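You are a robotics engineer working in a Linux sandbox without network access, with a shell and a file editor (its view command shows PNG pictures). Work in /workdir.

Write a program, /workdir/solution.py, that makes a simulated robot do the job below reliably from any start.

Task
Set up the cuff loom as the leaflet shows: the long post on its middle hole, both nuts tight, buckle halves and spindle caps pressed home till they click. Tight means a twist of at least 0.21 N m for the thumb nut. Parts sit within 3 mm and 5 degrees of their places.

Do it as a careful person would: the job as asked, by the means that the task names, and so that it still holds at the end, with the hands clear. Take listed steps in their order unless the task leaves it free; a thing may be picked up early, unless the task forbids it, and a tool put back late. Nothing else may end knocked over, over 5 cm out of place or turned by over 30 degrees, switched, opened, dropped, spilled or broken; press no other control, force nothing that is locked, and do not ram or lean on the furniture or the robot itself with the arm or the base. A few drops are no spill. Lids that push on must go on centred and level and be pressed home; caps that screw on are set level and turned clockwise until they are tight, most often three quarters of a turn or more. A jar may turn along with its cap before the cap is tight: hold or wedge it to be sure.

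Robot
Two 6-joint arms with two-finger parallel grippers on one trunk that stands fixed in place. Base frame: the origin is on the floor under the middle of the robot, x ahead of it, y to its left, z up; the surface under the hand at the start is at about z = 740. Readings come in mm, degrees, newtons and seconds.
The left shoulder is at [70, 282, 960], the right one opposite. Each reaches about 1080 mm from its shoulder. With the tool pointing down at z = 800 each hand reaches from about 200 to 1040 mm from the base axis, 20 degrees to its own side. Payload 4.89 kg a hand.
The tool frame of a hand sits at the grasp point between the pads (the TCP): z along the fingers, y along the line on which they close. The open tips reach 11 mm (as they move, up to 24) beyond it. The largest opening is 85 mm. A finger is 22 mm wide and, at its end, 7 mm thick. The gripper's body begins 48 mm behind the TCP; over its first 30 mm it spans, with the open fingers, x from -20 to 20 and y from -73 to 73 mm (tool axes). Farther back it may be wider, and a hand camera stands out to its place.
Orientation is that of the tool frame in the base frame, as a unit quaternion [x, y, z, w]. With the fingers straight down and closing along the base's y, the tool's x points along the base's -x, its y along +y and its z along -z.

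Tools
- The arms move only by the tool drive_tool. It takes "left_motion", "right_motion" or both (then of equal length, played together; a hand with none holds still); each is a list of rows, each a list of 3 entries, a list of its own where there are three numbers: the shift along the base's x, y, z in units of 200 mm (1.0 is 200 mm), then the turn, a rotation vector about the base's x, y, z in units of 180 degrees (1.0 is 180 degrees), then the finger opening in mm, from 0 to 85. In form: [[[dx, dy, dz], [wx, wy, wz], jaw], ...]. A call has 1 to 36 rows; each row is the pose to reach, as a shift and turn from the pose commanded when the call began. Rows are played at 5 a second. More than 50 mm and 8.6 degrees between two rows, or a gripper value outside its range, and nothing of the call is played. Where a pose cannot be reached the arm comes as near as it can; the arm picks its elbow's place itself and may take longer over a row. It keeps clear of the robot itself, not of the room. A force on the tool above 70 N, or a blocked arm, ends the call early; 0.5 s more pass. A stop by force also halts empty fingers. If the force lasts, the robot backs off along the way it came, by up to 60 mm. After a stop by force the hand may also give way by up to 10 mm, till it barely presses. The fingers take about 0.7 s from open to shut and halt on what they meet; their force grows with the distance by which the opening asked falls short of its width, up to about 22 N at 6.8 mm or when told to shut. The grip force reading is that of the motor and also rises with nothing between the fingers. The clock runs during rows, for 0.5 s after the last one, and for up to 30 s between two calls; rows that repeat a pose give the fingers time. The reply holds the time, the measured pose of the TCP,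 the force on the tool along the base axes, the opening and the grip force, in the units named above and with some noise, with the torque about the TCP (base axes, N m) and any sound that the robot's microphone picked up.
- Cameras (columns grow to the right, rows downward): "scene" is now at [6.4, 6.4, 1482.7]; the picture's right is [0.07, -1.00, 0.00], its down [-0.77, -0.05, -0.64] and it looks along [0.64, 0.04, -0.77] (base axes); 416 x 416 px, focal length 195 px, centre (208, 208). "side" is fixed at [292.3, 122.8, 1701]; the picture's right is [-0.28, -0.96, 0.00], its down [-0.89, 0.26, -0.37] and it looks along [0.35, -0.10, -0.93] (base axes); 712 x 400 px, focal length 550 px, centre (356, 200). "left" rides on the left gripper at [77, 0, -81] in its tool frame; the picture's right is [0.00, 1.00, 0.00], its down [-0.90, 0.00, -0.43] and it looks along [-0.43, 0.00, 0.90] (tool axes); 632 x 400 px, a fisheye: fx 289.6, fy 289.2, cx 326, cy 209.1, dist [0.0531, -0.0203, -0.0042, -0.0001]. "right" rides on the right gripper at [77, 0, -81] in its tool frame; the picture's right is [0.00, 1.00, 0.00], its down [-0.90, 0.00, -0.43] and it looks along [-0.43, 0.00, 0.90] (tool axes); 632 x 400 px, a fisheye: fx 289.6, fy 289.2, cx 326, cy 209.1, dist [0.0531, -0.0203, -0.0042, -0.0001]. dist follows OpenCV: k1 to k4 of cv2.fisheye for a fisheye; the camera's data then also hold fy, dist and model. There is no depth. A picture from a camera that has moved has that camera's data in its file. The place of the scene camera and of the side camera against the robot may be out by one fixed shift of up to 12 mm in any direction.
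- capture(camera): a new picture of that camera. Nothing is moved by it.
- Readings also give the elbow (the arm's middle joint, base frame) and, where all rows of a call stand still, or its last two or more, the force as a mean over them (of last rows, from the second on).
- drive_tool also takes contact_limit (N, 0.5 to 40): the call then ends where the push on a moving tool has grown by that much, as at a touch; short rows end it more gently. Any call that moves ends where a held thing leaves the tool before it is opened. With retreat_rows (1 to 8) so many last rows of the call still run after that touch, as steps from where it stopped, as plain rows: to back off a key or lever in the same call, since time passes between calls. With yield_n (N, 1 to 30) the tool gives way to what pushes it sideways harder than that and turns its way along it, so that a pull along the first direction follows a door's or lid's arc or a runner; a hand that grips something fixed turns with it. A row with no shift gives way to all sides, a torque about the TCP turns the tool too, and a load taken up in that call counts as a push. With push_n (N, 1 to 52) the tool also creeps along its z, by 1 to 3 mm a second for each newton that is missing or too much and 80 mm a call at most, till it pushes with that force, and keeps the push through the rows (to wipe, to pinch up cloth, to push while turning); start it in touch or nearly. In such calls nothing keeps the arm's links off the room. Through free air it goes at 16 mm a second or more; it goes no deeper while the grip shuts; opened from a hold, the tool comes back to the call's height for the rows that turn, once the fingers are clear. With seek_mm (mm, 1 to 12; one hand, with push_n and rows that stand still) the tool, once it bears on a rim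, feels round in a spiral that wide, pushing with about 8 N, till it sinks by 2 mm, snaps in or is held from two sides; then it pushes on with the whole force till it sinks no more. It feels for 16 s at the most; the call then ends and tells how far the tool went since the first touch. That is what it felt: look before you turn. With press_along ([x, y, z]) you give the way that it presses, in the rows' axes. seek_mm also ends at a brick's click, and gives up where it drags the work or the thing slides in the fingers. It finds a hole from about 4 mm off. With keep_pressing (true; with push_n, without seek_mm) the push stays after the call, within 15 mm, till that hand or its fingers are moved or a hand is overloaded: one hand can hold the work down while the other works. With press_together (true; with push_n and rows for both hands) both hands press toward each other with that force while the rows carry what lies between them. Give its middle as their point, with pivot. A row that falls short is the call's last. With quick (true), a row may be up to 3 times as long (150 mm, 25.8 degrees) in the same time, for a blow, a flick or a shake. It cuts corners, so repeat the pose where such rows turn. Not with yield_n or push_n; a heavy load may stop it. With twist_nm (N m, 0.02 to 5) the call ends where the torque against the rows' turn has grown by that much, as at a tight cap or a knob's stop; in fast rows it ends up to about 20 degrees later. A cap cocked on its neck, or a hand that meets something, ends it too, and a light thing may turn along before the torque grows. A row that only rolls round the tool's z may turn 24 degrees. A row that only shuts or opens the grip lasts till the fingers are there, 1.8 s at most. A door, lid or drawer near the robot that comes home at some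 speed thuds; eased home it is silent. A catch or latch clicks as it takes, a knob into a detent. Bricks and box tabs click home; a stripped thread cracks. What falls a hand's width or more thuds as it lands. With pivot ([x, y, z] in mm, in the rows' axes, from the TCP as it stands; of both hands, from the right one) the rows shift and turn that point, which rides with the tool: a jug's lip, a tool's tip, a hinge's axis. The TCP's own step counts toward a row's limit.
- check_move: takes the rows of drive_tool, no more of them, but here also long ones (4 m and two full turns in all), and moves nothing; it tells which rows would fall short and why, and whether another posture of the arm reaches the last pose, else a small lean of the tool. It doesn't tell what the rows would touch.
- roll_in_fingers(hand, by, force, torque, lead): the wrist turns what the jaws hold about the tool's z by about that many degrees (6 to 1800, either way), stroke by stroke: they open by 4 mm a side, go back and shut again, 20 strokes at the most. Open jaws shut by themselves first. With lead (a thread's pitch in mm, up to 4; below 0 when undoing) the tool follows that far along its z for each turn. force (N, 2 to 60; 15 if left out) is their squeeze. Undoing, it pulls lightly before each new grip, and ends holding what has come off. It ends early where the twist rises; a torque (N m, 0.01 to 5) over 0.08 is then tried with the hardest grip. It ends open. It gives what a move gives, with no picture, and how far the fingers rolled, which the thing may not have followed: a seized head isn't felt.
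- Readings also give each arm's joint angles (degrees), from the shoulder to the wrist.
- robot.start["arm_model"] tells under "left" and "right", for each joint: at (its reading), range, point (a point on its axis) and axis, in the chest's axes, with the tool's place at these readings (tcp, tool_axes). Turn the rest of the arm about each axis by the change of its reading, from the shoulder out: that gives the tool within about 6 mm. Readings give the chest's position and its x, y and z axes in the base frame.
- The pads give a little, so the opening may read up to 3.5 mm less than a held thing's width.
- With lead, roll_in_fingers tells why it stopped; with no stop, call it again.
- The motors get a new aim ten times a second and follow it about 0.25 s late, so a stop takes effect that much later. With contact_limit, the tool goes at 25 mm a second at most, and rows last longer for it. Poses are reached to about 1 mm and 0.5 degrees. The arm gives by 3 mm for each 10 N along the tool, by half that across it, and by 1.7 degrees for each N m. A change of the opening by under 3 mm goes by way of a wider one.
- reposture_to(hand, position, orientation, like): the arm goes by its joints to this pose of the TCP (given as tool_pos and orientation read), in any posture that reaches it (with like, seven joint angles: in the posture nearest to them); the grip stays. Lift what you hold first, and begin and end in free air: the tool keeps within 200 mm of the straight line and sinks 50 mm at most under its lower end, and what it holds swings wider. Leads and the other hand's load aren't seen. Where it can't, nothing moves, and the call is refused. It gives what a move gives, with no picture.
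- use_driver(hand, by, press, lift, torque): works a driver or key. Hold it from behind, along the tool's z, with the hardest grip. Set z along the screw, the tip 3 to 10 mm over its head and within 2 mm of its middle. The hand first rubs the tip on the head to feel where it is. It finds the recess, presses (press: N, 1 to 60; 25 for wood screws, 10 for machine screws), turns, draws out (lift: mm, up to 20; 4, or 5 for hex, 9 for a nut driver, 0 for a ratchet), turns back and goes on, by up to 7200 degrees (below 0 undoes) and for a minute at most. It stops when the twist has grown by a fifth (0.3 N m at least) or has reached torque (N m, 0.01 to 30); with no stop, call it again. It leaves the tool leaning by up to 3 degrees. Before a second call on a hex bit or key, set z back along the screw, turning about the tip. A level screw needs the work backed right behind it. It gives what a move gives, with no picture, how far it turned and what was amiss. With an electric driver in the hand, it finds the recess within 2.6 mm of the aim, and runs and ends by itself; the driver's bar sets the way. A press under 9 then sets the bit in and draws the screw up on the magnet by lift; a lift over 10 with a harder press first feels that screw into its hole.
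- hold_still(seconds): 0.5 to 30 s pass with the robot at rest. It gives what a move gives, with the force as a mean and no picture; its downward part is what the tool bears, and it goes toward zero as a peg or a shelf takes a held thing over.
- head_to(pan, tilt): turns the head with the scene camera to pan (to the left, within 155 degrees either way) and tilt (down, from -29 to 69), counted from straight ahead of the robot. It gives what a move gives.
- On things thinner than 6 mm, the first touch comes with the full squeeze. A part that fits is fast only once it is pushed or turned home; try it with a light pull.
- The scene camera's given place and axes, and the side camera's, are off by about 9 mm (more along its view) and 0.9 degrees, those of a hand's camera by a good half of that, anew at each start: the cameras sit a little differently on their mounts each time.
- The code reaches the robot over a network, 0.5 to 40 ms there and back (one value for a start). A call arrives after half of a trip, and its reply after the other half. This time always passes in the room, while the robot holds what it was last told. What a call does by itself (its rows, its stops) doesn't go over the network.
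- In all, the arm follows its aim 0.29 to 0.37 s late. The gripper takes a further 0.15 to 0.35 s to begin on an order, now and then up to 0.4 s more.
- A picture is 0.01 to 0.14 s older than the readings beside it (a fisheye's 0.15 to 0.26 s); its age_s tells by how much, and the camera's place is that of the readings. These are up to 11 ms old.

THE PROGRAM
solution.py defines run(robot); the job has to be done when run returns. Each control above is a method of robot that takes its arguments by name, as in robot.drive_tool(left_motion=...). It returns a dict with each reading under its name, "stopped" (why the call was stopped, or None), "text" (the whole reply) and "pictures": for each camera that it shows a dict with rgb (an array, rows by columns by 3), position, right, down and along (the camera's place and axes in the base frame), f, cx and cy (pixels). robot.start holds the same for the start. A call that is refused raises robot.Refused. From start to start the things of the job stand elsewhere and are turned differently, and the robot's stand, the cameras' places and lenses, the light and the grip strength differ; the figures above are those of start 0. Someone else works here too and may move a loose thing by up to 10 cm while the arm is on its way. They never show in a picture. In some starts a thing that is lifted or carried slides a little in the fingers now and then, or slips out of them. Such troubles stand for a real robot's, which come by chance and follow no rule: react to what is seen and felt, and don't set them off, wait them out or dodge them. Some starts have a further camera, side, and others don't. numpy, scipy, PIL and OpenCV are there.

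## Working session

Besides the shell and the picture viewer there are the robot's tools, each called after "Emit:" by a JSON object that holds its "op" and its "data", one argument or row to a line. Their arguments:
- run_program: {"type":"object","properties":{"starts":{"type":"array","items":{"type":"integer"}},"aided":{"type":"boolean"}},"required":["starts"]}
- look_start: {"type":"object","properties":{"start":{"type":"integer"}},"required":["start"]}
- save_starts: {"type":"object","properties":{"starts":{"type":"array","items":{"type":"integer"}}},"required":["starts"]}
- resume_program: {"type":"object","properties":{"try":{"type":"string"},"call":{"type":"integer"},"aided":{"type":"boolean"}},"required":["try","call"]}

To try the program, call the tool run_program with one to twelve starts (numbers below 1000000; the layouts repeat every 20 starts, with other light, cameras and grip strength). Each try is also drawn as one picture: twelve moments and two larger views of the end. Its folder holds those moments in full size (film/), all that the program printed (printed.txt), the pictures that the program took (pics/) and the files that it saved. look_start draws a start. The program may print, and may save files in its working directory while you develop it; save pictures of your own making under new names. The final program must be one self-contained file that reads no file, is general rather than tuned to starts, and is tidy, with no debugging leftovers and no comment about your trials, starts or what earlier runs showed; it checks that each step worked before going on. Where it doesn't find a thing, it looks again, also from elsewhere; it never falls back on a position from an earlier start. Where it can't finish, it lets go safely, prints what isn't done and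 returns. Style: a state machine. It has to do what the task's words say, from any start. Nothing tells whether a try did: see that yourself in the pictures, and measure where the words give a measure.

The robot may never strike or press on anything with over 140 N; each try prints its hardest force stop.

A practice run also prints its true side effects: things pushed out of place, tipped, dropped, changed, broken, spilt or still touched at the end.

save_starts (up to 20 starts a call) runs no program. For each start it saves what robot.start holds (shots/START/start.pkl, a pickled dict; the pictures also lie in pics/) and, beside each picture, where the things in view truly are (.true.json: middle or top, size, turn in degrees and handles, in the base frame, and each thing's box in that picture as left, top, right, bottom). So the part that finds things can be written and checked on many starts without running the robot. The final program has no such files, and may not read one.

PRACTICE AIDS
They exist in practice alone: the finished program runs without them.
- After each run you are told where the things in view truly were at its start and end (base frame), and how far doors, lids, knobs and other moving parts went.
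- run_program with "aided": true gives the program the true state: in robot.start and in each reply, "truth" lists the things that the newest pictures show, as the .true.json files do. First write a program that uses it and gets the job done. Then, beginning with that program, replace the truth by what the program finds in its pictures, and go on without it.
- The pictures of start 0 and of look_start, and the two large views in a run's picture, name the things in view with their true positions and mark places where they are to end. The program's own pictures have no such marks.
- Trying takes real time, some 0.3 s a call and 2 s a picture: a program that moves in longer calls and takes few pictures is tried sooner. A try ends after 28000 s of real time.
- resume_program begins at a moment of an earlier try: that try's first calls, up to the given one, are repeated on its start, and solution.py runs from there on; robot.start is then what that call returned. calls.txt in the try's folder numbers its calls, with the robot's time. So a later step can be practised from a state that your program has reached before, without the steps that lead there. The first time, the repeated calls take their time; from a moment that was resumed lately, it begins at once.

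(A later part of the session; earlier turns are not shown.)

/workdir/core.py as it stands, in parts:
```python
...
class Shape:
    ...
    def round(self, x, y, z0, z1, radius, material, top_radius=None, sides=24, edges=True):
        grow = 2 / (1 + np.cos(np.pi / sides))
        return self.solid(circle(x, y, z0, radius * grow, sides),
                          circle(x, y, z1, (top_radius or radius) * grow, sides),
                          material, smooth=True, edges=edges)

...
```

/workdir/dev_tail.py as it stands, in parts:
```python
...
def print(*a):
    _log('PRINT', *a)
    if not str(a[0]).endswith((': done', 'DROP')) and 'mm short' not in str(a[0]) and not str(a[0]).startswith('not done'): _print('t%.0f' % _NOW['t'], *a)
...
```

Emit:
{"op": "run_program", "data": {
  "starts": [160,161,162,163,164,165,166,167,168,169,170,171]
}}

```text
start 160: the program ran to its end; ended at 817 s after 275 calls; force stops 0; side effects: none; picture: runs/031_start160/film.png
truly, at the start (base frame, mm): cuff loom bed middle [604.0, 50.0, 761.0], turned -90.0 degrees; short post middle [669.0, -110.0, 770.0], turned 88.0 degrees; long post middle [702.0, 242.0, 770.0], turned -71.0 degrees; bobbin spindle middle [748.0, 76.0, 781.0], turned 90.0 degrees; orange bobbin middle [492.0, 344.0, 762.0], turned 26.0 degrees; bobbin spindle middle [748.0, 24.0, 781.0], turned 90.0 degrees; green bobbin middle [719.0, -252.0, 762.0], turned 0.0 degrees; red buckle tongue middle [621.0, -269.0, 746.0], turned 20.0 degrees; red buckle socket middle [597.0, 357.0, 746.0], turned -168.0 degrees; thumb nut middle [698.0, 382.0, 747.0], turned 90.0 degrees; thumb nut middle [748.0, -139.0, 747.0], turned 80.0 degrees; spindle cap middle [491.0, 232.0, 749.0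], turned -36.0 degrees; spindle cap middle [494.0, -186.0, 749.0], turned -54.0 degrees; guide plate middle [678.0, -350.0, 745.0], turned -98.0 degrees; ball post middle [693.0, -435.0, 756.0], turned -90.0 degrees; pin block middle [573.0, -360.0, 752.0], turned -78.0 degrees
truly, at the end (base frame, mm): cuff loom bed middle [604.0, 50.0, 761.0], turned -90.0 degrees; short post middle [573.0, 207.0, 788.0], turned -89.0 degrees; long post middle [573.0, -81.0, 788.0], turned 82.0 degrees; bobbin spindle middle [647.0, 95.0, 782.0], turned 90.0 degrees; orange bobbin middle [648.0, 95.0, 784.0], turned 21.0 degrees; bobbin spindle middle [647.0, 5.0, 782.0], turned 89.0 degrees; green bobbin middle [647.0, 6.0, 784.0], turned 0.0 degrees; red buckle tongue middle [573.0, 166.0, 812.0], turned 179.0 degrees; red buckle socket middle [573.0, -16.0, 813.0], turned 46.0 degrees; thumb nut middle [572.0, 235.0, 773.0], turned -29.0 degrees; thumb nut middle [572.0, -115.0, 773.0], turned 140.0 degrees; spindle cap middle [647.0, 95.0, 818.0], turned -36.0 degrees; spindle cap middle [647.0, 5.0, 818.0], turned -54.0 degrees; purple sample bracelet middle [471.0, 527.0, 749.0], turned 132.0 degrees; frame pin middle [565.0, -642.0, 801.0], turned 90.0 degrees; pink tier middle [348.0, 530.0, 761.0], turned -102.0 degrees
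short post: done
long post: done
nut of the short post: done
nut of the long post: done
buckle tongue: the part slipped out of the fingers
buckle tongue: done
buckle socket: done
spindle of the orange bobbin: done
spindle of the green bobbin: done
orange bobbin: done
green bobbin: done
cap of the orange bobbin: done
cap of the green bobbin: done

start 161: the program ran to its end; ended at 763 s after 259 calls; force stops 0; side effects: none; picture: runs/031_start161/film.png
truly, at the start (base frame, mm): cuff loom bed middle [494.0, 89.0, 761.0], turned -78.0 degrees; short post middle [660.0, -36.0, 770.0], turned 93.0 degrees; long post middle [683.0, 274.0, 770.0], turned -124.0 degrees; bobbin spindle middle [698.0, 126.0, 781.0], turned 90.0 degrees; orange bobbin middle [693.0, 406.0, 762.0], turned -96.0 degrees; bobbin spindle middle [698.0, 74.0, 781.0], turned 90.0 degrees; green bobbin middle [643.0, -192.0, 762.0], turned 73.0 degrees; red buckle tongue middle [499.0, -193.0, 746.0], turned -9.0 degrees; red buckle socket middle [421.0, 384.0, 746.0], turned -139.0 degrees; thumb nut middle [620.0, 448.0, 747.0], turned -42.0 degrees; thumb nut middle [436.0, -224.0, 747.0], turned 117.0 degrees; spindle cap middle [652.0, 65.0, 749.0], turned -168.0 degrees; spindle cap middle [751.0, -112.0, 749.0], turned 54.0 degrees; guide plate middle [628.0, -300.0, 745.0], turned -98.0 degrees; pin block middle [523.0, -310.0, 752.0], turned -78.0 degrees; white sample bracelet middle [544.0, 573.0, 749.0], turned -58.0 degrees
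truly, at the end (base frame, mm): cuff loom bed middle [493.0, 88.0, 761.0], turned -78.0 degrees; short post middle [431.0, 236.0, 788.0], turned -75.0 degrees; long post middle [489.0, -48.0, 788.0], turned 94.0 degrees; bobbin spindle middle [526.0, 141.0, 782.0], turned 92.0 degrees; orange bobbin middle [526.0, 141.0, 784.0], turned -94.0 degrees; bobbin spindle middle [545.0, 53.0, 782.0], turned 92.0 degrees; green bobbin middle [544.0, 53.0, 784.0], turned 75.0 degrees; red buckle tongue middle [439.0, 196.0, 812.0], turned -136.0 degrees; red buckle socket middle [476.0, 16.0, 813.0], turned 48.0 degrees; thumb nut middle [425.0, 263.0, 773.0], turned -148.0 degrees; thumb nut middle [496.0, -80.0, 773.0], turned -170.0 degrees; spindle cap middle [526.0, 141.0, 818.0], turned -166.0 degrees; spindle cap middle [545.0, 53.0, 818.0], turned 56.0 degrees; frame pin middle [515.0, -592.0, 801.0], turned 90.0 degrees; frame pin middle [550.0, -611.0, 801.0], turned 90.0 degrees; purple sample bracelet middle [422.0, 577.0, 749.0], turned 132.0 degrees
short post: done
long post: done
nut of the short post: done
nut of the long post: done
buckle tongue: done
buckle socket: done
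spindle of the orange bobbin: done
spindle of the green bobbin: done
orange bobbin: done
green bobbin: done
cap of the orange bobbin: done
cap of the green bobbin: done

start 162: the program ran to its end; ended at 825 s after 275 calls; force stops 0; side effects: none; picture: runs/031_start162/film.png
truly, at the start (base frame, mm): cuff loom bed middle [572.0, -103.0, 761.0], turned -97.0 degrees; short post middle [748.0, -219.0, 770.0], turned 77.0 degrees; long post middle [738.0, 121.0, 770.0], turned -88.0 degrees; bobbin spindle middle [798.0, -74.0, 781.0], turned 90.0 degrees; orange bobbin middle [498.0, 247.0, 762.0], turned 5.0 degrees; bobbin spindle middle [798.0, -126.0, 781.0], turned 90.0 degrees; green bobbin middle [834.0, -281.0, 762.0], turned 131.0 degrees; red buckle tongue middle [733.0, -337.0, 746.0], turned -20.0 degrees; red buckle socket middle [598.0, 175.0, 746.0], turned 175.0 degrees; thumb nut middle [816.0, 33.0, 747.0], turned 82.0 degrees; thumb nut middle [838.0, -23.0, 747.0], turned -125.0 degrees; spindle cap middle [640.0, 279.0, 749.0], turned 22.0 degrees; spindle cap middle [943.0, -327.0, 749.0], turned 126.0 degrees; pin block middle [623.0, -510.0, 752.0], turned -78.0 degrees; guide plate middle [728.0, -500.0, 745.0], turned -98.0 degrees; purple sample bracelet middle [521.0, 377.0, 749.0], turned 132.0 degrees
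truly, at the end (base frame, mm): cuff loom bed middle [572.0, -103.0, 761.0], turned -97.0 degrees; short post middle [560.0, 57.0, 788.0], turned -95.0 degrees; long post middle [525.0, -230.0, 788.0], turned 77.0 degrees; bobbin spindle middle [610.0, -152.0, 782.0], turned 92.0 degrees; orange bobbin middle [620.0, -64.0, 784.0], turned 8.0 degrees; bobbin spindle middle [620.0, -63.0, 782.0], turned 94.0 degrees; green bobbin middle [609.0, -152.0, 784.0], turned 134.0 degrees; red buckle tongue middle [555.0, 16.0, 812.0], turned -9.0 degrees; red buckle socket middle [533.0, -166.0, 812.0], turned -147.0 degrees; thumb nut middle [563.0, 85.0, 773.0], turned -51.0 degrees; thumb nut middle [521.0, -263.0, 773.0], turned -76.0 degrees; spindle cap middle [620.0, -63.0, 818.0], turned -15.0 degrees; spindle cap middle [610.0, -152.0, 818.0], turned 128.0 degrees; yellow sample bracelet middle [406.0, 503.0, 749.0], turned -128.0 degrees; teal tier middle [543.0, 500.0, 761.0], turned -86.0 degrees; pink tier middle [398.0, 380.0, 761.0], turned -102.0 degrees
short post: done
long post: done
nut of the short post: done
nut of the long post: done
buckle tongue: done
buckle socket: done
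spindle of the orange bobbin: done
spindle of the green bobbin: done
orange bobbin: done
green bobbin: done
cap of the orange bobbin: done
cap of the green bobbin: done

start 163: the program ran to its end; ended at 964 s after 331 calls; force stops 0; side effects: none; picture: runs/031_start163/film.png
truly, at the start (base frame, mm): cuff loom bed middle [554.0, 50.0, 761.0], turned -90.0 degrees; short post middle [652.0, -70.0, 770.0], turned 110.0 degrees; long post middle [633.0, 214.0, 770.0], turned -101.0 degrees; bobbin spindle middle [698.0, 76.0, 781.0], turned 90.0 degrees; orange bobbin middle [741.0, 166.0, 762.0], turned 24.0 degrees; bobbin spindle middle [698.0, 24.0, 781.0], turned 90.0 degrees; green bobbin middle [685.0, -171.0, 762.0], turned -164.0 degrees; red buckle tongue middle [540.0, -234.0, 746.0], turned -4.0 degrees; red buckle socket middle [653.0, 328.0, 746.0], turned -154.0 degrees; thumb nut middle [392.0, 139.0, 747.0], turned -166.0 degrees; thumb nut middle [603.0, -221.0, 747.0], turned 12.0 degrees; spindle cap middle [705.0, 233.0, 749.0], turned 70.0 degrees; spindle cap middle [441.0, -132.0, 749.0], turned -111.0 degrees; pin block middle [523.0, -360.0, 752.0], turned -78.0 degrees; guide plate middle [628.0, -350.0, 745.0], turned -98.0 degrees; ball post middle [643.0, -435.0, 756.0], turned -90.0 degrees
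truly, at the end (base frame, mm): cuff loom bed middle [554.0, 50.0, 761.0], turned -90.0 degrees; short post middle [523.0, 208.0, 788.0], turned -87.0 degrees; long post middle [523.0, -82.0, 788.0], turned 83.0 degrees; bobbin spindle middle [597.0, 95.0, 782.0], turned 91.0 degrees; orange bobbin middle [597.0, 95.0, 784.0], turned 23.0 degrees; bobbin spindle middle [598.0, 5.0, 782.0], turned 90.0 degrees; green bobbin middle [598.0, 6.0, 784.0], turned -164.0 degrees; red buckle tongue middle [523.0, 167.0, 812.0], turned -1.0 degrees; red buckle socket middle [523.0, -17.0, 813.0], turned 160.0 degrees; thumb nut middle [522.0, 235.0, 773.0], turned 92.0 degrees; thumb nut middle [523.0, -115.0, 773.0], turned 82.0 degrees; spindle cap middle [597.0, 95.0, 818.0], turned 59.0 degrees; spindle cap middle [598.0, 5.0, 818.0], turned 36.0 degrees; frame pin middle [515.0, -642.0, 801.0], turned 90.0 degrees; purple sample bracelet middle [421.0, 527.0, 749.0], turned 132.0 degrees; frame pin middle [551.0, -660.0, 801.0], turned 90.0 degrees
short post: done
long post: done
nut of the short post: the part slipped out of the fingers
nut of the short post: done
nut of the long post: done
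buckle tongue: done
buckle socket: done
spindle of the orange bobbin: done
spindle of the green bobbin: done
orange bobbin: done
green bobbin: done
cap of the orange bobbin: done
cap of the green bobbin: the part slipped out of the fingers
cap of the green bobbin: done

start 164: the program ran to its end; ended at 835 s after 280 calls; force stops 0; side effects: none; picture: runs/031_start164/film.png
truly, at the start (base frame, mm): cuff loom bed middle [551.0, 104.0, 761.0], turned -90.0 degrees; short post middle [651.0, -50.0, 770.0], turned 99.0 degrees; long post middle [647.0, 301.0, 770.0], turned -88.0 degrees; bobbin spindle middle [698.0, 126.0, 781.0], turned 90.0 degrees; orange bobbin middle [410.0, 136.0, 762.0], turned -41.0 degrees; bobbin spindle middle [698.0, 74.0, 781.0], turned 90.0 degrees; green bobbin middle [756.0, -51.0, 762.0], turned 76.0 degrees; red buckle tongue middle [636.0, -198.0, 746.0], turned -8.0 degrees; red buckle socket middle [423.0, 350.0, 746.0], turned 156.0 degrees; thumb nut middle [756.0, 298.0, 747.0], turned -139.0 degrees; thumb nut middle [367.0, -83.0, 747.0], turned 28.0 degrees; spindle cap middle [699.0, 200.0, 749.0], turned -164.0 degrees; spindle cap middle [687.0, -143.0, 749.0], turned -128.0 degrees; white sample bracelet middle [544.0, 573.0, 749.0], turned -58.0 degrees; guide plate middle [628.0, -300.0, 745.0], turned -98.0 degrees; pin block middle [523.0, -310.0, 752.0], turned -78.0 degrees
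truly, at the end (base frame, mm): cuff loom bed middle [550.0, 104.0, 761.0], turned -89.0 degrees; short post middle [517.0, 262.0, 788.0], turned -91.0 degrees; long post middle [521.0, -27.0, 788.0], turned 84.0 degrees; bobbin spindle middle [594.0, 150.0, 782.0], turned 90.0 degrees; orange bobbin middle [593.0, 149.0, 784.0], turned -41.0 degrees; bobbin spindle middle [594.0, 60.0, 782.0], turned 90.0 degrees; green bobbin middle [594.0, 60.0, 784.0], turned 76.0 degrees; red buckle tongue middle [518.0, 221.0, 812.0], turned -2.0 degrees; red buckle socket middle [520.0, 37.0, 813.0], turned 75.0 degrees; thumb nut middle [521.0, -61.0, 773.0], turned 105.0 degrees; thumb nut middle [517.0, 289.0, 773.0], turned -79.0 degrees; spindle cap middle [594.0, 150.0, 818.0], turned -163.0 degrees; spindle cap middle [594.0, 60.0, 818.0], turned -127.0 degrees; frame pin middle [515.0, -592.0, 801.0], turned 90.0 degrees; frame pin middle [550.0, -611.0, 801.0], turned 90.0 degrees; purple sample bracelet middle [422.0, 577.0, 749.0], turned 132.0 degrees
survey: the close pictures don't show the parts where the overview did
short post: done
long post: done
nut of the short post: done
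nut of the long post: done
buckle tongue: done
buckle socket: done
spindle of the orange bobbin: done
spindle of the green bobbin: done
orange bobbin: done
green bobbin: done
cap of the orange bobbin: done
cap of the green bobbin: done

start 165: the program ran to its end; ended at 822 s after 282 calls; force stops 0; side effects: none; picture: runs/031_start165/film.png
truly, at the start (base frame, mm): cuff loom bed middle [654.0, 100.0, 761.0], turned -90.0 degrees; short post middle [767.0, -63.0, 770.0], turned 78.0 degrees; long post middle [721.0, 333.0, 770.0], turned -87.0 degrees; bobbin spindle middle [798.0, 126.0, 781.0], turned 90.0 degrees; orange bobbin middle [829.0, 369.0, 762.0], turned 59.0 degrees; bobbin spindle middle [798.0, 74.0, 781.0], turned 90.0 degrees; green bobbin middle [499.0, 51.0, 762.0], turned -54.0 degrees; red buckle tongue middle [499.0, -85.0, 746.0], turned 15.0 degrees; red buckle socket middle [586.0, 365.0, 746.0], turned 171.0 degrees; thumb nut middle [804.0, 218.0, 747.0], turned -90.0 degrees; thumb nut middle [850.0, -116.0, 747.0], turned 60.0 degrees; spindle cap middle [488.0, 316.0, 749.0], turned -177.0 degrees; spindle cap middle [820.0, -177.0, 749.0], turned -170.0 degrees; pin block middle [623.0, -310.0, 752.0], turned -78.0 degrees; white sample bracelet middle [644.0, 573.0, 749.0], turned -58.0 degrees; guide plate middle [728.0, -300.0, 745.0], turned -98.0 degrees
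truly, at the end (base frame, mm): cuff loom bed middle [654.0, 100.0, 761.0], turned -90.0 degrees; short post middle [622.0, 257.0, 788.0], turned -88.0 degrees; long post middle [623.0, -32.0, 788.0], turned 88.0 degrees; bobbin spindle middle [697.0, 145.0, 782.0], turned 91.0 degrees; orange bobbin middle [698.0, 145.0, 784.0], turned 60.0 degrees; bobbin spindle middle [697.0, 55.0, 782.0], turned 90.0 degrees; green bobbin middle [697.0, 55.0, 784.0], turned -54.0 degrees; red buckle tongue middle [623.0, 217.0, 812.0], turned -1.0 degrees; red buckle socket middle [622.0, 32.0, 812.0], turned 169.0 degrees; thumb nut middle [622.0, 285.0, 773.0], turned 153.0 degrees; thumb nut middle [623.0, -65.0, 773.0], turned 125.0 degrees; spindle cap middle [697.0, 145.0, 818.0], turned -177.0 degrees; spindle cap middle [697.0, 55.0, 818.0], turned -169.0 degrees; pink tier middle [398.0, 580.0, 761.0], turned -103.0 degrees; purple sample bracelet middle [522.0, 577.0, 749.0], turned 132.0 degrees; frame pin middle [615.0, -592.0, 801.0], turned 90.0 degrees
short post: the fingers closed to 0 mm, not on the part
short post: done
long post: done
nut of the short post: done
nut of the long post: done
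buckle tongue: done
buckle socket: done
spindle of the orange bobbin: done
spindle of the green bobbin: done
orange bobbin: done
green bobbin: done
cap of the orange bobbin: done
cap of the green bobbin: done

start 166: the program ran to its end; ended at 985 s after 337 calls; force stops 0; side effects: none; picture: runs/031_start166/film.png
truly, at the start (base frame, mm): cuff loom bed middle [604.0, 0.0, 761.0], turned -90.0 degrees; short post middle [680.0, -153.0, 770.0], turned 87.0 degrees; long post middle [668.0, 212.0, 770.0], turned -87.0 degrees; bobbin spindle middle [748.0, 26.0, 781.0], turned 90.0 degrees; orange bobbin middle [646.0, 346.0, 762.0], turned -83.0 degrees; bobbin spindle middle [748.0, -26.0, 781.0], turned 90.0 degrees; green bobbin middle [799.0, -177.0, 762.0], turned -102.0 degrees; red buckle tongue middle [549.0, -289.0, 746.0], turned 16.0 degrees; red buckle socket middle [495.0, 307.0, 746.0], turned 170.0 degrees; thumb nut middle [742.0, 196.0, 747.0], turned 124.0 degrees; thumb nut middle [679.0, -319.0, 747.0], turned -9.0 degrees; spindle cap middle [752.0, 133.0, 749.0], turned 132.0 degrees; spindle cap middle [720.0, 68.0, 749.0], turned -44.0 degrees; guide plate middle [678.0, -400.0, 745.0], turned -98.0 degrees; ball post middle [693.0, -485.0, 756.0], turned -90.0 degrees; pin block middle [573.0, -410.0, 752.0], turned -78.0 degrees
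truly, at the end (base frame, mm): cuff loom bed middle [603.0, 0.0, 761.0], turned -90.0 degrees; short post middle [572.0, 157.0, 788.0], turned -90.0 degrees; long post middle [572.0, -132.0, 788.0], turned 91.0 degrees; bobbin spindle middle [647.0, 45.0, 782.0], turned 91.0 degrees; orange bobbin middle [647.0, 45.0, 784.0], turned -83.0 degrees; bobbin spindle middle [647.0, -45.0, 782.0], turned 90.0 degrees; green bobbin middle [647.0, -45.0, 784.0], turned -92.0 degrees; red buckle tongue middle [571.0, 117.0, 812.0], turned -171.0 degrees; red buckle socket middle [572.0, -68.0, 812.0], turned 175.0 degrees; thumb nut middle [572.0, 185.0, 773.0], turned 9.0 degrees; thumb nut middle [572.0, -165.0, 773.0], turned 22.0 degrees; spindle cap middle [647.0, 45.0, 818.0], turned 132.0 degrees; spindle cap middle [647.0, -45.0, 818.0], turned -24.0 degrees; purple sample bracelet middle [471.0, 477.0, 749.0], turned 132.0 degrees; teal tier middle [493.0, 600.0, 761.0], turned -86.0 degrees; yellow sample bracelet middle [356.0, 603.0, 749.0], turned -128.0 degrees
survey: the close pictures don't show the parts where the overview did
short post: the part slipped out of the fingers
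short post: the part slipped out of the fingers
short post: done
long post: done
nut of the short post: done
nut of the long post: done
buckle tongue: done
buckle socket: done
spindle of the orange bobbin: done
spindle of the green bobbin: done
orange bobbin: done
green bobbin: done
cap of the orange bobbin: done
cap of the green bobbin: done

start 167: the program ran to its end; ended at 784 s after 262 calls; force stops 0; side effects: none; picture: runs/031_start167/film.png
truly, at the start (base frame, mm): cuff loom bed middle [584.0, -13.0, 761.0], turned -85.0 degrees; short post middle [750.0, -105.0, 770.0], turned 109.0 degrees; long post middle [739.0, 164.0, 770.0], turned -112.0 degrees; bobbin spindle middle [798.0, 26.0, 781.0], turned 90.0 degrees; orange bobbin middle [829.0, 162.0, 762.0], turned -93.0 degrees; bobbin spindle middle [798.0, -26.0, 781.0], turned 90.0 degrees; green bobbin middle [752.0, -320.0, 762.0], turned -112.0 degrees; red buckle tongue middle [540.0, -284.0, 746.0], turned 3.0 degrees; red buckle socket middle [721.0, 295.0, 746.0], turned -172.0 degrees; thumb nut middle [528.0, 268.0, 747.0], turned -1.0 degrees; thumb nut middle [751.0, -218.0, 747.0], turned -39.0 degrees; spindle cap middle [858.0, 39.0, 749.0], turned 130.0 degrees; spindle cap middle [839.0, -149.0, 749.0], turned -89.0 degrees; guide plate middle [728.0, -400.0, 745.0], turned -98.0 degrees; pin block middle [623.0, -410.0, 752.0], turned -78.0 degrees; ball post middle [743.0, -485.0, 756.0], turned -90.0 degrees
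truly, at the end (base frame, mm): cuff loom bed middle [583.0, -13.0, 761.0], turned -86.0 degrees; short post middle [540.0, 142.0, 788.0], turned -83.0 degrees; long post middle [562.0, -146.0, 788.0], turned 95.0 degrees; bobbin spindle middle [624.0, 36.0, 782.0], turned 85.0 degrees; orange bobbin middle [623.0, 36.0, 784.0], turned -99.0 degrees; bobbin spindle middle [630.0, -54.0, 782.0], turned 93.0 degrees; green bobbin middle [631.0, -54.0, 784.0], turned -108.0 degrees; red buckle tongue middle [544.0, 102.0, 812.0], turned 0.0 degrees; red buckle socket middle [557.0, -81.0, 812.0], turned -73.0 degrees; thumb nut middle [538.0, 169.0, 773.0], turned -113.0 degrees; thumb nut middle [565.0, -179.0, 773.0], turned 32.0 degrees; spindle cap middle [630.0, -54.0, 818.0], turned 135.0 degrees; spindle cap middle [624.0, 36.0, 818.0], turned -85.0 degrees; pink tier middle [398.0, 480.0, 761.0], turned -103.0 degrees; yellow sample bracelet middle [406.0, 603.0, 749.0], turned -128.0 degrees; purple sample bracelet middle [522.0, 477.0, 749.0], turned 132.0 degrees
short post: done
long post: done
nut of the short post: done
nut of the long post: done
buckle tongue: done
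buckle socket: done
spindle of the orange bobbin: done
spindle of the green bobbin: done
orange bobbin: done
green bobbin: done
cap of the orange bobbin: done
cap of the green bobbin: done

start 168: the program ran to its end; ended at 865 s after 291 calls; force stops 0; side effects: none; picture: runs/031_start168/film.png
truly, at the start (base frame, mm): cuff loom bed middle [554.0, -50.0, 761.0], turned -90.0 degrees; short post middle [621.0, -246.0, 770.0], turned 85.0 degrees; long post middle [669.0, 122.0, 770.0], turned -92.0 degrees; bobbin spindle middle [698.0, -24.0, 781.0], turned 90.0 degrees; orange bobbin middle [427.0, 194.0, 762.0], turned 113.0 degrees; bobbin spindle middle [698.0, -76.0, 781.0], turned 90.0 degrees; green bobbin middle [749.0, -266.0, 762.0], turned -164.0 degrees; red buckle tongue middle [523.0, -324.0, 746.0], turned -17.0 degrees; red buckle socket middle [525.0, 270.0, 746.0], turned -155.0 degrees; thumb nut middle [592.0, 260.0, 747.0], turned -3.0 degrees; thumb nut middle [423.0, -163.0, 747.0], turned 37.0 degrees; spindle cap middle [753.0, 71.0, 749.0], turned -55.0 degrees; spindle cap middle [311.0, -179.0, 749.0], turned 14.0 degrees; guide plate middle [628.0, -450.0, 745.0], turned -98.0 degrees; pin block middle [523.0, -460.0, 752.0], turned -78.0 degrees; ball post middle [643.0, -535.0, 756.0], turned -90.0 degrees
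truly, at the end (base frame, mm): cuff loom bed middle [554.0, -50.0, 761.0], turned -90.0 degrees; short post middle [522.0, 107.0, 788.0], turned -91.0 degrees; long post middle [523.0, -181.0, 788.0], turned 84.0 degrees; bobbin spindle middle [598.0, -94.0, 782.0], turned 90.0 degrees; orange bobbin middle [597.0, -5.0, 784.0], turned 112.0 degrees; bobbin spindle middle [597.0, -5.0, 782.0], turned 90.0 degrees; green bobbin middle [597.0, -94.0, 784.0], turned -163.0 degrees; red buckle tongue middle [522.0, 67.0, 812.0], turned -179.0 degrees; red buckle socket middle [522.0, -117.0, 813.0], turned 159.0 degrees; thumb nut middle [522.0, 135.0, 773.0], turned -115.0 degrees; thumb nut middle [523.0, -215.0, 773.0], turned 102.0 degrees; spindle cap middle [598.0, -94.0, 818.0], turned -55.0 degrees; spindle cap middle [597.0, -5.0, 818.0], turned 34.0 degrees; teal tier middle [443.0, 550.0, 761.0], turned -86.0 degrees; purple sample bracelet middle [421.0, 427.0, 749.0], turned 132.0 degrees; pin block middle [523.0, -460.0, 752.0], turned -78.0 degrees
short post: done
long post: the fingers closed to 0 mm, not on the part
long post: done
nut of the short post: done
nut of the long post: done
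buckle tongue: done
buckle socket: done
spindle of the orange bobbin: done
spindle of the green bobbin: done
orange bobbin: done
green bobbin: done
cap of the orange bobbin: done
cap of the green bobbin: done

start 169: the program ran to its end; ended at 780 s after 263 calls; force stops 0; side effects: none; picture: runs/031_start169/film.png
truly, at the start (base frame, mm): cuff loom bed middle [654.0, 50.0, 761.0], turned -90.0 degrees; short post middle [721.0, -114.0, 770.0], turned 89.0 degrees; long post middle [760.0, 191.0, 770.0], turned -89.0 degrees; bobbin spindle middle [798.0, 76.0, 781.0], turned 90.0 degrees; orange bobbin middle [794.0, -122.0, 762.0], turned -84.0 degrees; bobbin spindle middle [798.0, 24.0, 781.0], turned 90.0 degrees; green bobbin middle [444.0, -162.0, 762.0], turned -47.0 degrees; red buckle tongue middle [621.0, -271.0, 746.0], turned -14.0 degrees; red buckle socket middle [696.0, 310.0, 746.0], turned -175.0 degrees; thumb nut middle [738.0, 367.0, 747.0], turned -119.0 degrees; thumb nut middle [540.0, -66.0, 747.0], turned -73.0 degrees; spindle cap middle [819.0, 183.0, 749.0], turned -178.0 degrees; spindle cap middle [546.0, -295.0, 749.0], turned -152.0 degrees; pin block middle [623.0, -360.0, 752.0], turned -78.0 degrees; guide plate middle [728.0, -350.0, 745.0], turned -98.0 degrees; ball post middle [743.0, -435.0, 756.0], turned -90.0 degrees
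truly, at the end (base frame, mm): cuff loom bed middle [654.0, 50.0, 761.0], turned -90.0 degrees; short post middle [622.0, 207.0, 788.0], turned -90.0 degrees; long post middle [623.0, -82.0, 788.0], turned 83.0 degrees; bobbin spindle middle [697.0, 95.0, 782.0], turned 90.0 degrees; orange bobbin middle [697.0, 95.0, 784.0], turned -66.0 degrees; bobbin spindle middle [697.0, 5.0, 782.0], turned 90.0 degrees; green bobbin middle [698.0, 5.0, 784.0], turned -47.0 degrees; red buckle tongue middle [622.0, 166.0, 812.0], turned -179.0 degrees; red buckle socket middle [623.0, -17.0, 812.0], turned -66.0 degrees; thumb nut middle [622.0, 235.0, 773.0], turned 136.0 degrees; thumb nut middle [622.0, -115.0, 773.0], turned 1.0 degrees; spindle cap middle [697.0, 5.0, 818.0], turned -179.0 degrees; spindle cap middle [697.0, 95.0, 818.0], turned -153.0 degrees; pink tier middle [398.0, 530.0, 761.0], turned -103.0 degrees; purple sample bracelet middle [522.0, 527.0, 749.0], turned 132.0 degrees; yellow sample bracelet middle [406.0, 653.0, 749.0], turned -128.0 degrees
short post: done
long post: done
nut of the short post: done
nut of the long post: done
buckle tongue: done
buckle socket: done
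spindle of the orange bobbin: done
spindle of the green bobbin: done
orange bobbin: done
green bobbin: done
cap of the orange bobbin: done
cap of the green bobbin: done

start 170: the program ran to its end; ended at 780 s after 259 calls; force stops 0; side effects: none; picture: runs/031_start170/film.png
truly, at the start (base frame, mm): cuff loom bed middle [469.0, 95.0, 761.0], turned -85.0 degrees; short post middle [617.0, -119.0, 770.0], turned 79.0 degrees; long post middle [670.0, 308.0, 770.0], turned -86.0 degrees; bobbin spindle middle [698.0, 126.0, 781.0], turned 90.0 degrees; orange bobbin middle [672.0, -20.0, 762.0], turned -76.0 degrees; bobbin spindle middle [698.0, 74.0, 781.0], turned 90.0 degrees; green bobbin middle [748.0, -106.0, 762.0], turned -16.0 degrees; red buckle tongue middle [569.0, -201.0, 746.0], turned 8.0 degrees; red buckle socket middle [408.0, 370.0, 746.0], turned -173.0 degrees; thumb nut middle [679.0, 479.0, 747.0], turned 178.0 degrees; thumb nut middle [635.0, -228.0, 747.0], turned 25.0 degrees; spindle cap middle [501.0, 441.0, 749.0], turned -33.0 degrees; spindle cap middle [680.0, -136.0, 749.0], turned 89.0 degrees; pin block middle [523.0, -310.0, 752.0], turned -78.0 degrees; guide plate middle [628.0, -300.0, 745.0], turned -98.0 degrees; white sample bracelet middle [544.0, 573.0, 749.0], turned -58.0 degrees
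truly, at the end (base frame, mm): cuff loom bed middle [468.0, 95.0, 761.0], turned -85.0 degrees; short post middle [423.0, 248.0, 788.0], turned -84.0 degrees; long post middle [450.0, -38.0, 788.0], turned 88.0 degrees; bobbin spindle middle [508.0, 144.0, 782.0], turned 85.0 degrees; orange bobbin middle [508.0, 143.0, 784.0], turned -80.0 degrees; bobbin spindle middle [516.0, 54.0, 782.0], turned 85.0 degrees; green bobbin middle [516.0, 55.0, 784.0], turned -12.0 degrees; red buckle tongue middle [427.0, 208.0, 812.0], turned -174.0 degrees; red buckle socket middle [444.0, 26.0, 813.0], turned 87.0 degrees; thumb nut middle [420.0, 276.0, 773.0], turned 69.0 degrees; thumb nut middle [452.0, -72.0, 773.0], turned 152.0 degrees; spindle cap middle [508.0, 144.0, 818.0], turned -38.0 degrees; spindle cap middle [516.0, 54.0, 818.0], turned 93.0 degrees; frame pin middle [515.0, -592.0, 801.0], turned 90.0 degrees; frame pin middle [550.0, -611.0, 801.0], turned 90.0 degrees; purple sample bracelet middle [422.0, 577.0, 749.0], turned 132.0 degrees
short post: done
long post: done
nut of the short post: done
nut of the long post: done
buckle tongue: done
buckle socket: done
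spindle of the orange bobbin: done
spindle of the green bobbin: done
orange bobbin: done
green bobbin: done
cap of the orange bobbin: done
cap of the green bobbin: done

start 171: the program ran to its end; ended at 917 s after 293 calls; force stops 0; side effects: none; picture: runs/031_start171/film.png
truly, at the start (base frame, mm): cuff loom bed middle [654.0, -100.0, 761.0], turned -90.0 degrees; short post middle [754.0, -302.0, 770.0], turned 70.0 degrees; long post middle [725.0, 58.0, 770.0], turned -87.0 degrees; bobbin spindle middle [798.0, -74.0, 781.0], turned 90.0 degrees; orange bobbin middle [749.0, 208.0, 762.0], turned 7.0 degrees; bobbin spindle middle [798.0, -126.0, 781.0], turned 90.0 degrees; green bobbin middle [866.0, -355.0, 762.0], turned 13.0 degrees; red buckle tongue middle [679.0, -424.0, 746.0], turned -6.0 degrees; red buckle socket middle [656.0, 160.0, 746.0], turned -173.0 degrees; thumb nut middle [811.0, 123.0, 747.0], turned 1.0 degrees; thumb nut middle [396.0, -198.0, 747.0], turned 85.0 degrees; spindle cap middle [821.0, 187.0, 749.0], turned 56.0 degrees; spindle cap middle [536.0, -338.0, 749.0], turned -122.0 degrees; pin block middle [623.0, -510.0, 752.0], turned -78.0 degrees; guide plate middle [728.0, -500.0, 745.0], turned -98.0 degrees; ball post middle [743.0, -585.0, 756.0], turned -90.0 degrees
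truly, at the end (base frame, mm): cuff loom bed middle [654.0, -100.0, 761.0], turned -90.0 degrees; short post middle [623.0, 59.0, 788.0], turned -87.0 degrees; long post middle [623.0, -231.0, 788.0], turned 84.0 degrees; bobbin spindle middle [698.0, -145.0, 782.0], turned 90.0 degrees; orange bobbin middle [697.0, -55.0, 784.0], turned 7.0 degrees; bobbin spindle middle [698.0, -54.0, 782.0], turned 91.0 degrees; green bobbin middle [698.0, -144.0, 784.0], turned 14.0 degrees; red buckle tongue middle [623.0, 18.0, 812.0], turned -1.0 degrees; red buckle socket middle [623.0, -166.0, 813.0], turned 92.0 degrees; thumb nut middle [623.0, -265.0, 773.0], turned -114.0 degrees; thumb nut middle [623.0, 85.0, 773.0], turned 151.0 degrees; spindle cap middle [698.0, -145.0, 818.0], turned 56.0 degrees; spindle cap middle [698.0, -54.0, 818.0], turned -122.0 degrees; yellow sample bracelet middle [406.0, 503.0, 749.0], turned -128.0 degrees; teal tier middle [543.0, 500.0, 761.0], turned -86.0 degrees; pink tier middle [398.0, 380.0, 761.0], turned -102.0 degrees
survey: the close pictures don't show the parts where the overview did
short post: done
long post: done
nut of the short post: done
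nut of the long post: done
buckle tongue: done
buckle socket: done
spindle of the orange bobbin: done
spindle of the green bobbin: done
orange bobbin: done
green bobbin: done
cap of the orange bobbin: done
cap of the green bobbin: done
```

```bash
cd /workdir && cp solution.py solution_031.py && cp -r src src_031 && ls runs/031_start160 runs/031_start160/film && cat runs/031_start160/printed.txt | tail -5; cat src/g_jobs.py
```

```text
runs/031_start160:
calls.txt
film
film.png
pics
printed.txt
solution.py

runs/031_start160/film:
00_0s.png
01_33s.png
02_64s.png
03_114s.png
04_145s.png
05_185s.png
06_264s.png
07_344s.png
08_441s.png
09_558s.png
10_689s.png
11_817s.png
spindle of the green bobbin: done
orange bobbin: done
green bobbin: done
cap of the orange bobbin: done
cap of the green bobbin: done
# ----------------------------------------------------------------------------- the leaflet

TOUCH = 4.0  # The push that counts as a touch.
SWING, PITCH = 45.0, 1.25  # Half a stroke on a nut, and its thread.
SNUG, TIGHT, TIGHTEST = 0.12, 0.245, 0.32  # Twists on a nut (N m): seated, least accepted, first asked.
DETOUR = 20.0  # The cost of setting a part down to take it anew.
MOST_TRIES, MOST_FAULTS = 24, 14  # For one grip, and for one job.
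PATIENCE = 2700.0  # The time (s) after which a missing part is given up.


class Job:
    """One part to mount, at `place` on the part of the job `base`, or on the bed.

    It goes there along `way` (its own axes), with its point `tip` entering `entry` before, and is
    pushed home with `force`.
    """

    def __init__(self, name, kind, place, entry, force, base=None, tip=(0, 0, 0), way=(0, 0, -1), clicks=False):
        self.name, self.kind, self.place, self.base = name, kind, place, base
        self.entry, self.force, self.tip, self.clicks = entry, force, tip, clicks
        self.axes = np.array([way, (0, 1, 0), np.cross(way, (0, 1, 0))], float)
        self.slack = 4.5 if kind.is_round and not clicks else 2.0
        self.thing = None


def leaflet():
    """The jobs in the leaflet's order."""
    posts = [Job(kind.name, kind, Pose.flat(x, 0, BED_TOP, yaw) @ Pose(p=(hole, 0, 0)), 24, 10, tip=(-hole, 0, 0))
             for kind, x, yaw, hole in zip((SHORT_POST, LONG_POST), STUDS.values(), (0, 180), (44, 64.3))]
    nuts = [Job(f"nut of the {name} post", NUT, Pose.flat(x, 0, STUD_TOP - 9), 9, 6) for name, x in STUDS.items()]
    buckles = [Job(kind.name, kind, Pose.flat(x, 0, BUCKLE_BASE, 180), 25, 12, post, (tip, 0, BUCKLE / 2), (1, 0, 0),
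                   clicks=True)
               for kind, x, tip, post in zip((TONGUE, SOCKET), (22.7, 10.3), (24, 0), posts)]
    spindles = [Job(f"spindle of the {name} bobbin", SPINDLE, Pose.flat(x, y, 4), 14, 7)
                for name, (x, y) in TAB_HOLES.items()]
    bobbins = [Job(kind.name, kind, Pose.flat(0, 0, 18), 57, 8, spindle)
               for kind, spindle in zip((ORANGE, GREEN), spindles)]
    caps = [Job(f"cap of the {name} bobbin", CAP, Pose.flat(0, 0, 65), 10, 12, spindle, clicks=True)
            for name, spindle in zip(TAB_HOLES, spindles)]
    return posts + nuts + buckles + spindles + bobbins + caps


def likeliest(misses):
    """Where, across its way, a part is most likely to enter after it didn't at these offsets."""
    offsets = np.array(list(product(np.arange(-4, 4.1, 0.25), repeat=2)))
    odds = -2 * np.log1p((offsets ** 2).sum(1))
    for miss in misses:
        odds -= 3 * np.exp(-2 * ((offsets - miss) ** 2).sum(1))
    return offsets[odds.argmax()]
```

View /workdir/runs/031_start171/film.png

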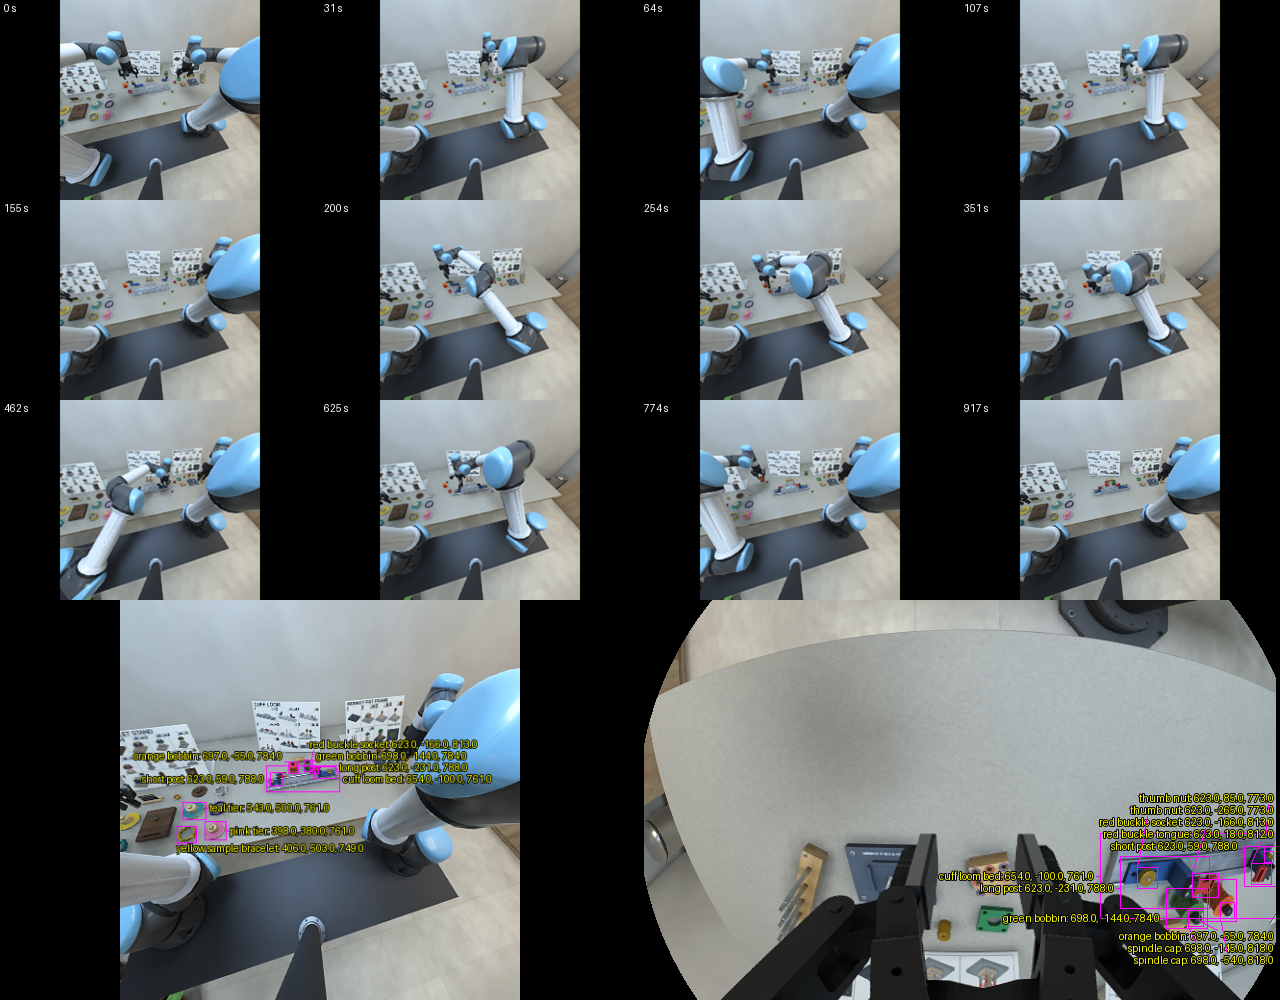

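```bash
cd /workdir && cat > chk031.py <<'E'
import numpy as np
# bed(x,y,yaw), short, long, tongue, socket, nut short, nut long, spindle o, spindle g, orange, green, cap o, cap g
D={160:[(604,50,-90),(573,207),(573,-81),(573,166),(573,-16),(572,235),(572,-115),(647,95),(647,5),(648,95),(647,6),(647,95),(647,5)],
161:[(493,88,-78),(431,236),(489,-48),(439,196),(476,16),(425,263),(496,-80),(526,141),(545,53),(526,141),(544,53),(526,141),(545,53)],
162:[(572,-103,-97),(560,57),(525,-230),(555,16),(533,-166),(563,85),(521,-263),(620,-63),(610,-152),(620,-64),(609,-152),(620,-63),(610,-152)],
163:[(554,50,-90),(523,208),(523,-82),(523,167),(523,-17),(522,235),(523,-115),(597,95),(598,5),(597,95),(598,6),(597,95),(598,5)],
164:[(550,104,-89),(517,262),(521,-27),(518,221),(520,37),(517,289),(521,-61),(594,150),(594,60),(593,149),(594,60),(594,150),(594,60)],
165:[(654,100,-90),(622,257),(623,-32),(623,217),(622,32),(622,285),(623,-65),(697,145),(697,55),(698,145),(697,55),(697,145),(697,55)],
166:[(603,0,-90),(572,157),(572,-132),(571,117),(572,-68),(572,185),(572,-165),(647,45),(647,-45),(647,45),(647,-45),(647,45),(647,-45)],
167:[(583,-13,-86),(540,142),(562,-146),(544,102),(557,-81),(538,169),(565,-179),(624,36),(630,-54),(623,36),(631,-54),(624,36),(630,-54)],
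168:[(554,-50,-90),(522,107),(523,-181),(522,67),(522,-117),(522,135),(523,-215),(597,-5),(598,-94),(597,-5),(597,-94),(597,-5),(598,-94)],
169:[(654,50,-90),(622,207),(623,-82),(622,166),(623,-17),(622,235),(622,-115),(697,95),(697,5),(697,95),(698,5),(697,95),(697,5)],
170:[(468,95,-85),(423,248),(450,-38),(427,208),(444,26),(420,276),(452,-72),(508,144),(516,54),(508,143),(516,55),(508,144),(516,54)],
171:[(654,-100,-90),(623,59),(623,-231),(623,18),(623,-166),(623,85),(623,-265),(698,-54),(698,-145),(697,-55),(698,-144),(698,-54),(698,-145)]}
names="short long tongue socket nutS nutL spO spG orange green capO capG".split()
out=[]
for s,d in D.items():
    a,b=np.array(d[5],float),np.array(d[6],float)
    u=(b-a)/np.linalg.norm(b-a); v=np.array([-u[1],u[0]]); o=(a+b)/2+10*u
    out.append([[(np.array(p)-o)@u,(np.array(p)-o)@v] for p in d[1:]])
    r=np.array(out[-1])
    print(s,"post yaw from positions: short %.1f long %.1f"%(np.degrees(np.arctan2(r[2,1],r[2,0]+185)),np.degrees(np.arctan2(r[3,1],165-r[3,0]))))
out=np.array(out); med=np.median(out,0)
for n,m,e in zip(names,med,np.linalg.norm(out-med,axis=2).max(0)): print(n,m.round(1),"max dev %.1f"%e)
E
python3 chk031.py
```

```text
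160 post yaw from positions: short 0.8 long 0.6
161 post yaw from positions: short 0.1 long -0.1
162 post yaw from positions: short 0.3 long 0.2
163 post yaw from positions: short 0.7 long 0.2
164 post yaw from positions: short 0.2 long 0.1
165 post yaw from positions: short 0.7 long -0.4
166 post yaw from positions: short -0.8 long 0.0
167 post yaw from positions: short 0.7 long -0.2
168 post yaw from positions: short -0.2 long -0.4
169 post yaw from positions: short 0.0 long 0.6
170 post yaw from positions: short 0.6 long 0.6
171 post yaw from positions: short 0.0 long 0.0
short [-157.1    0. ] max dev 1.9
long [1.317e+02 1.000e-01] max dev 1.4
tongue [-117.     0.3] max dev 1.3
socket [67.   0.1] max dev 1.4
nutS [-185.    0.] max dev 0.5
nutL [165.   0.] max dev 0.5
spO [-45.1  75. ] max dev 0.9
spG [45. 75.] max dev 0.9
orange [-44.9  74.6] max dev 1.4
green [44.6 75. ] max dev 1.1
capO [-45.1  75. ] max dev 0.9
capG [45. 75.] max dev 0.9
```

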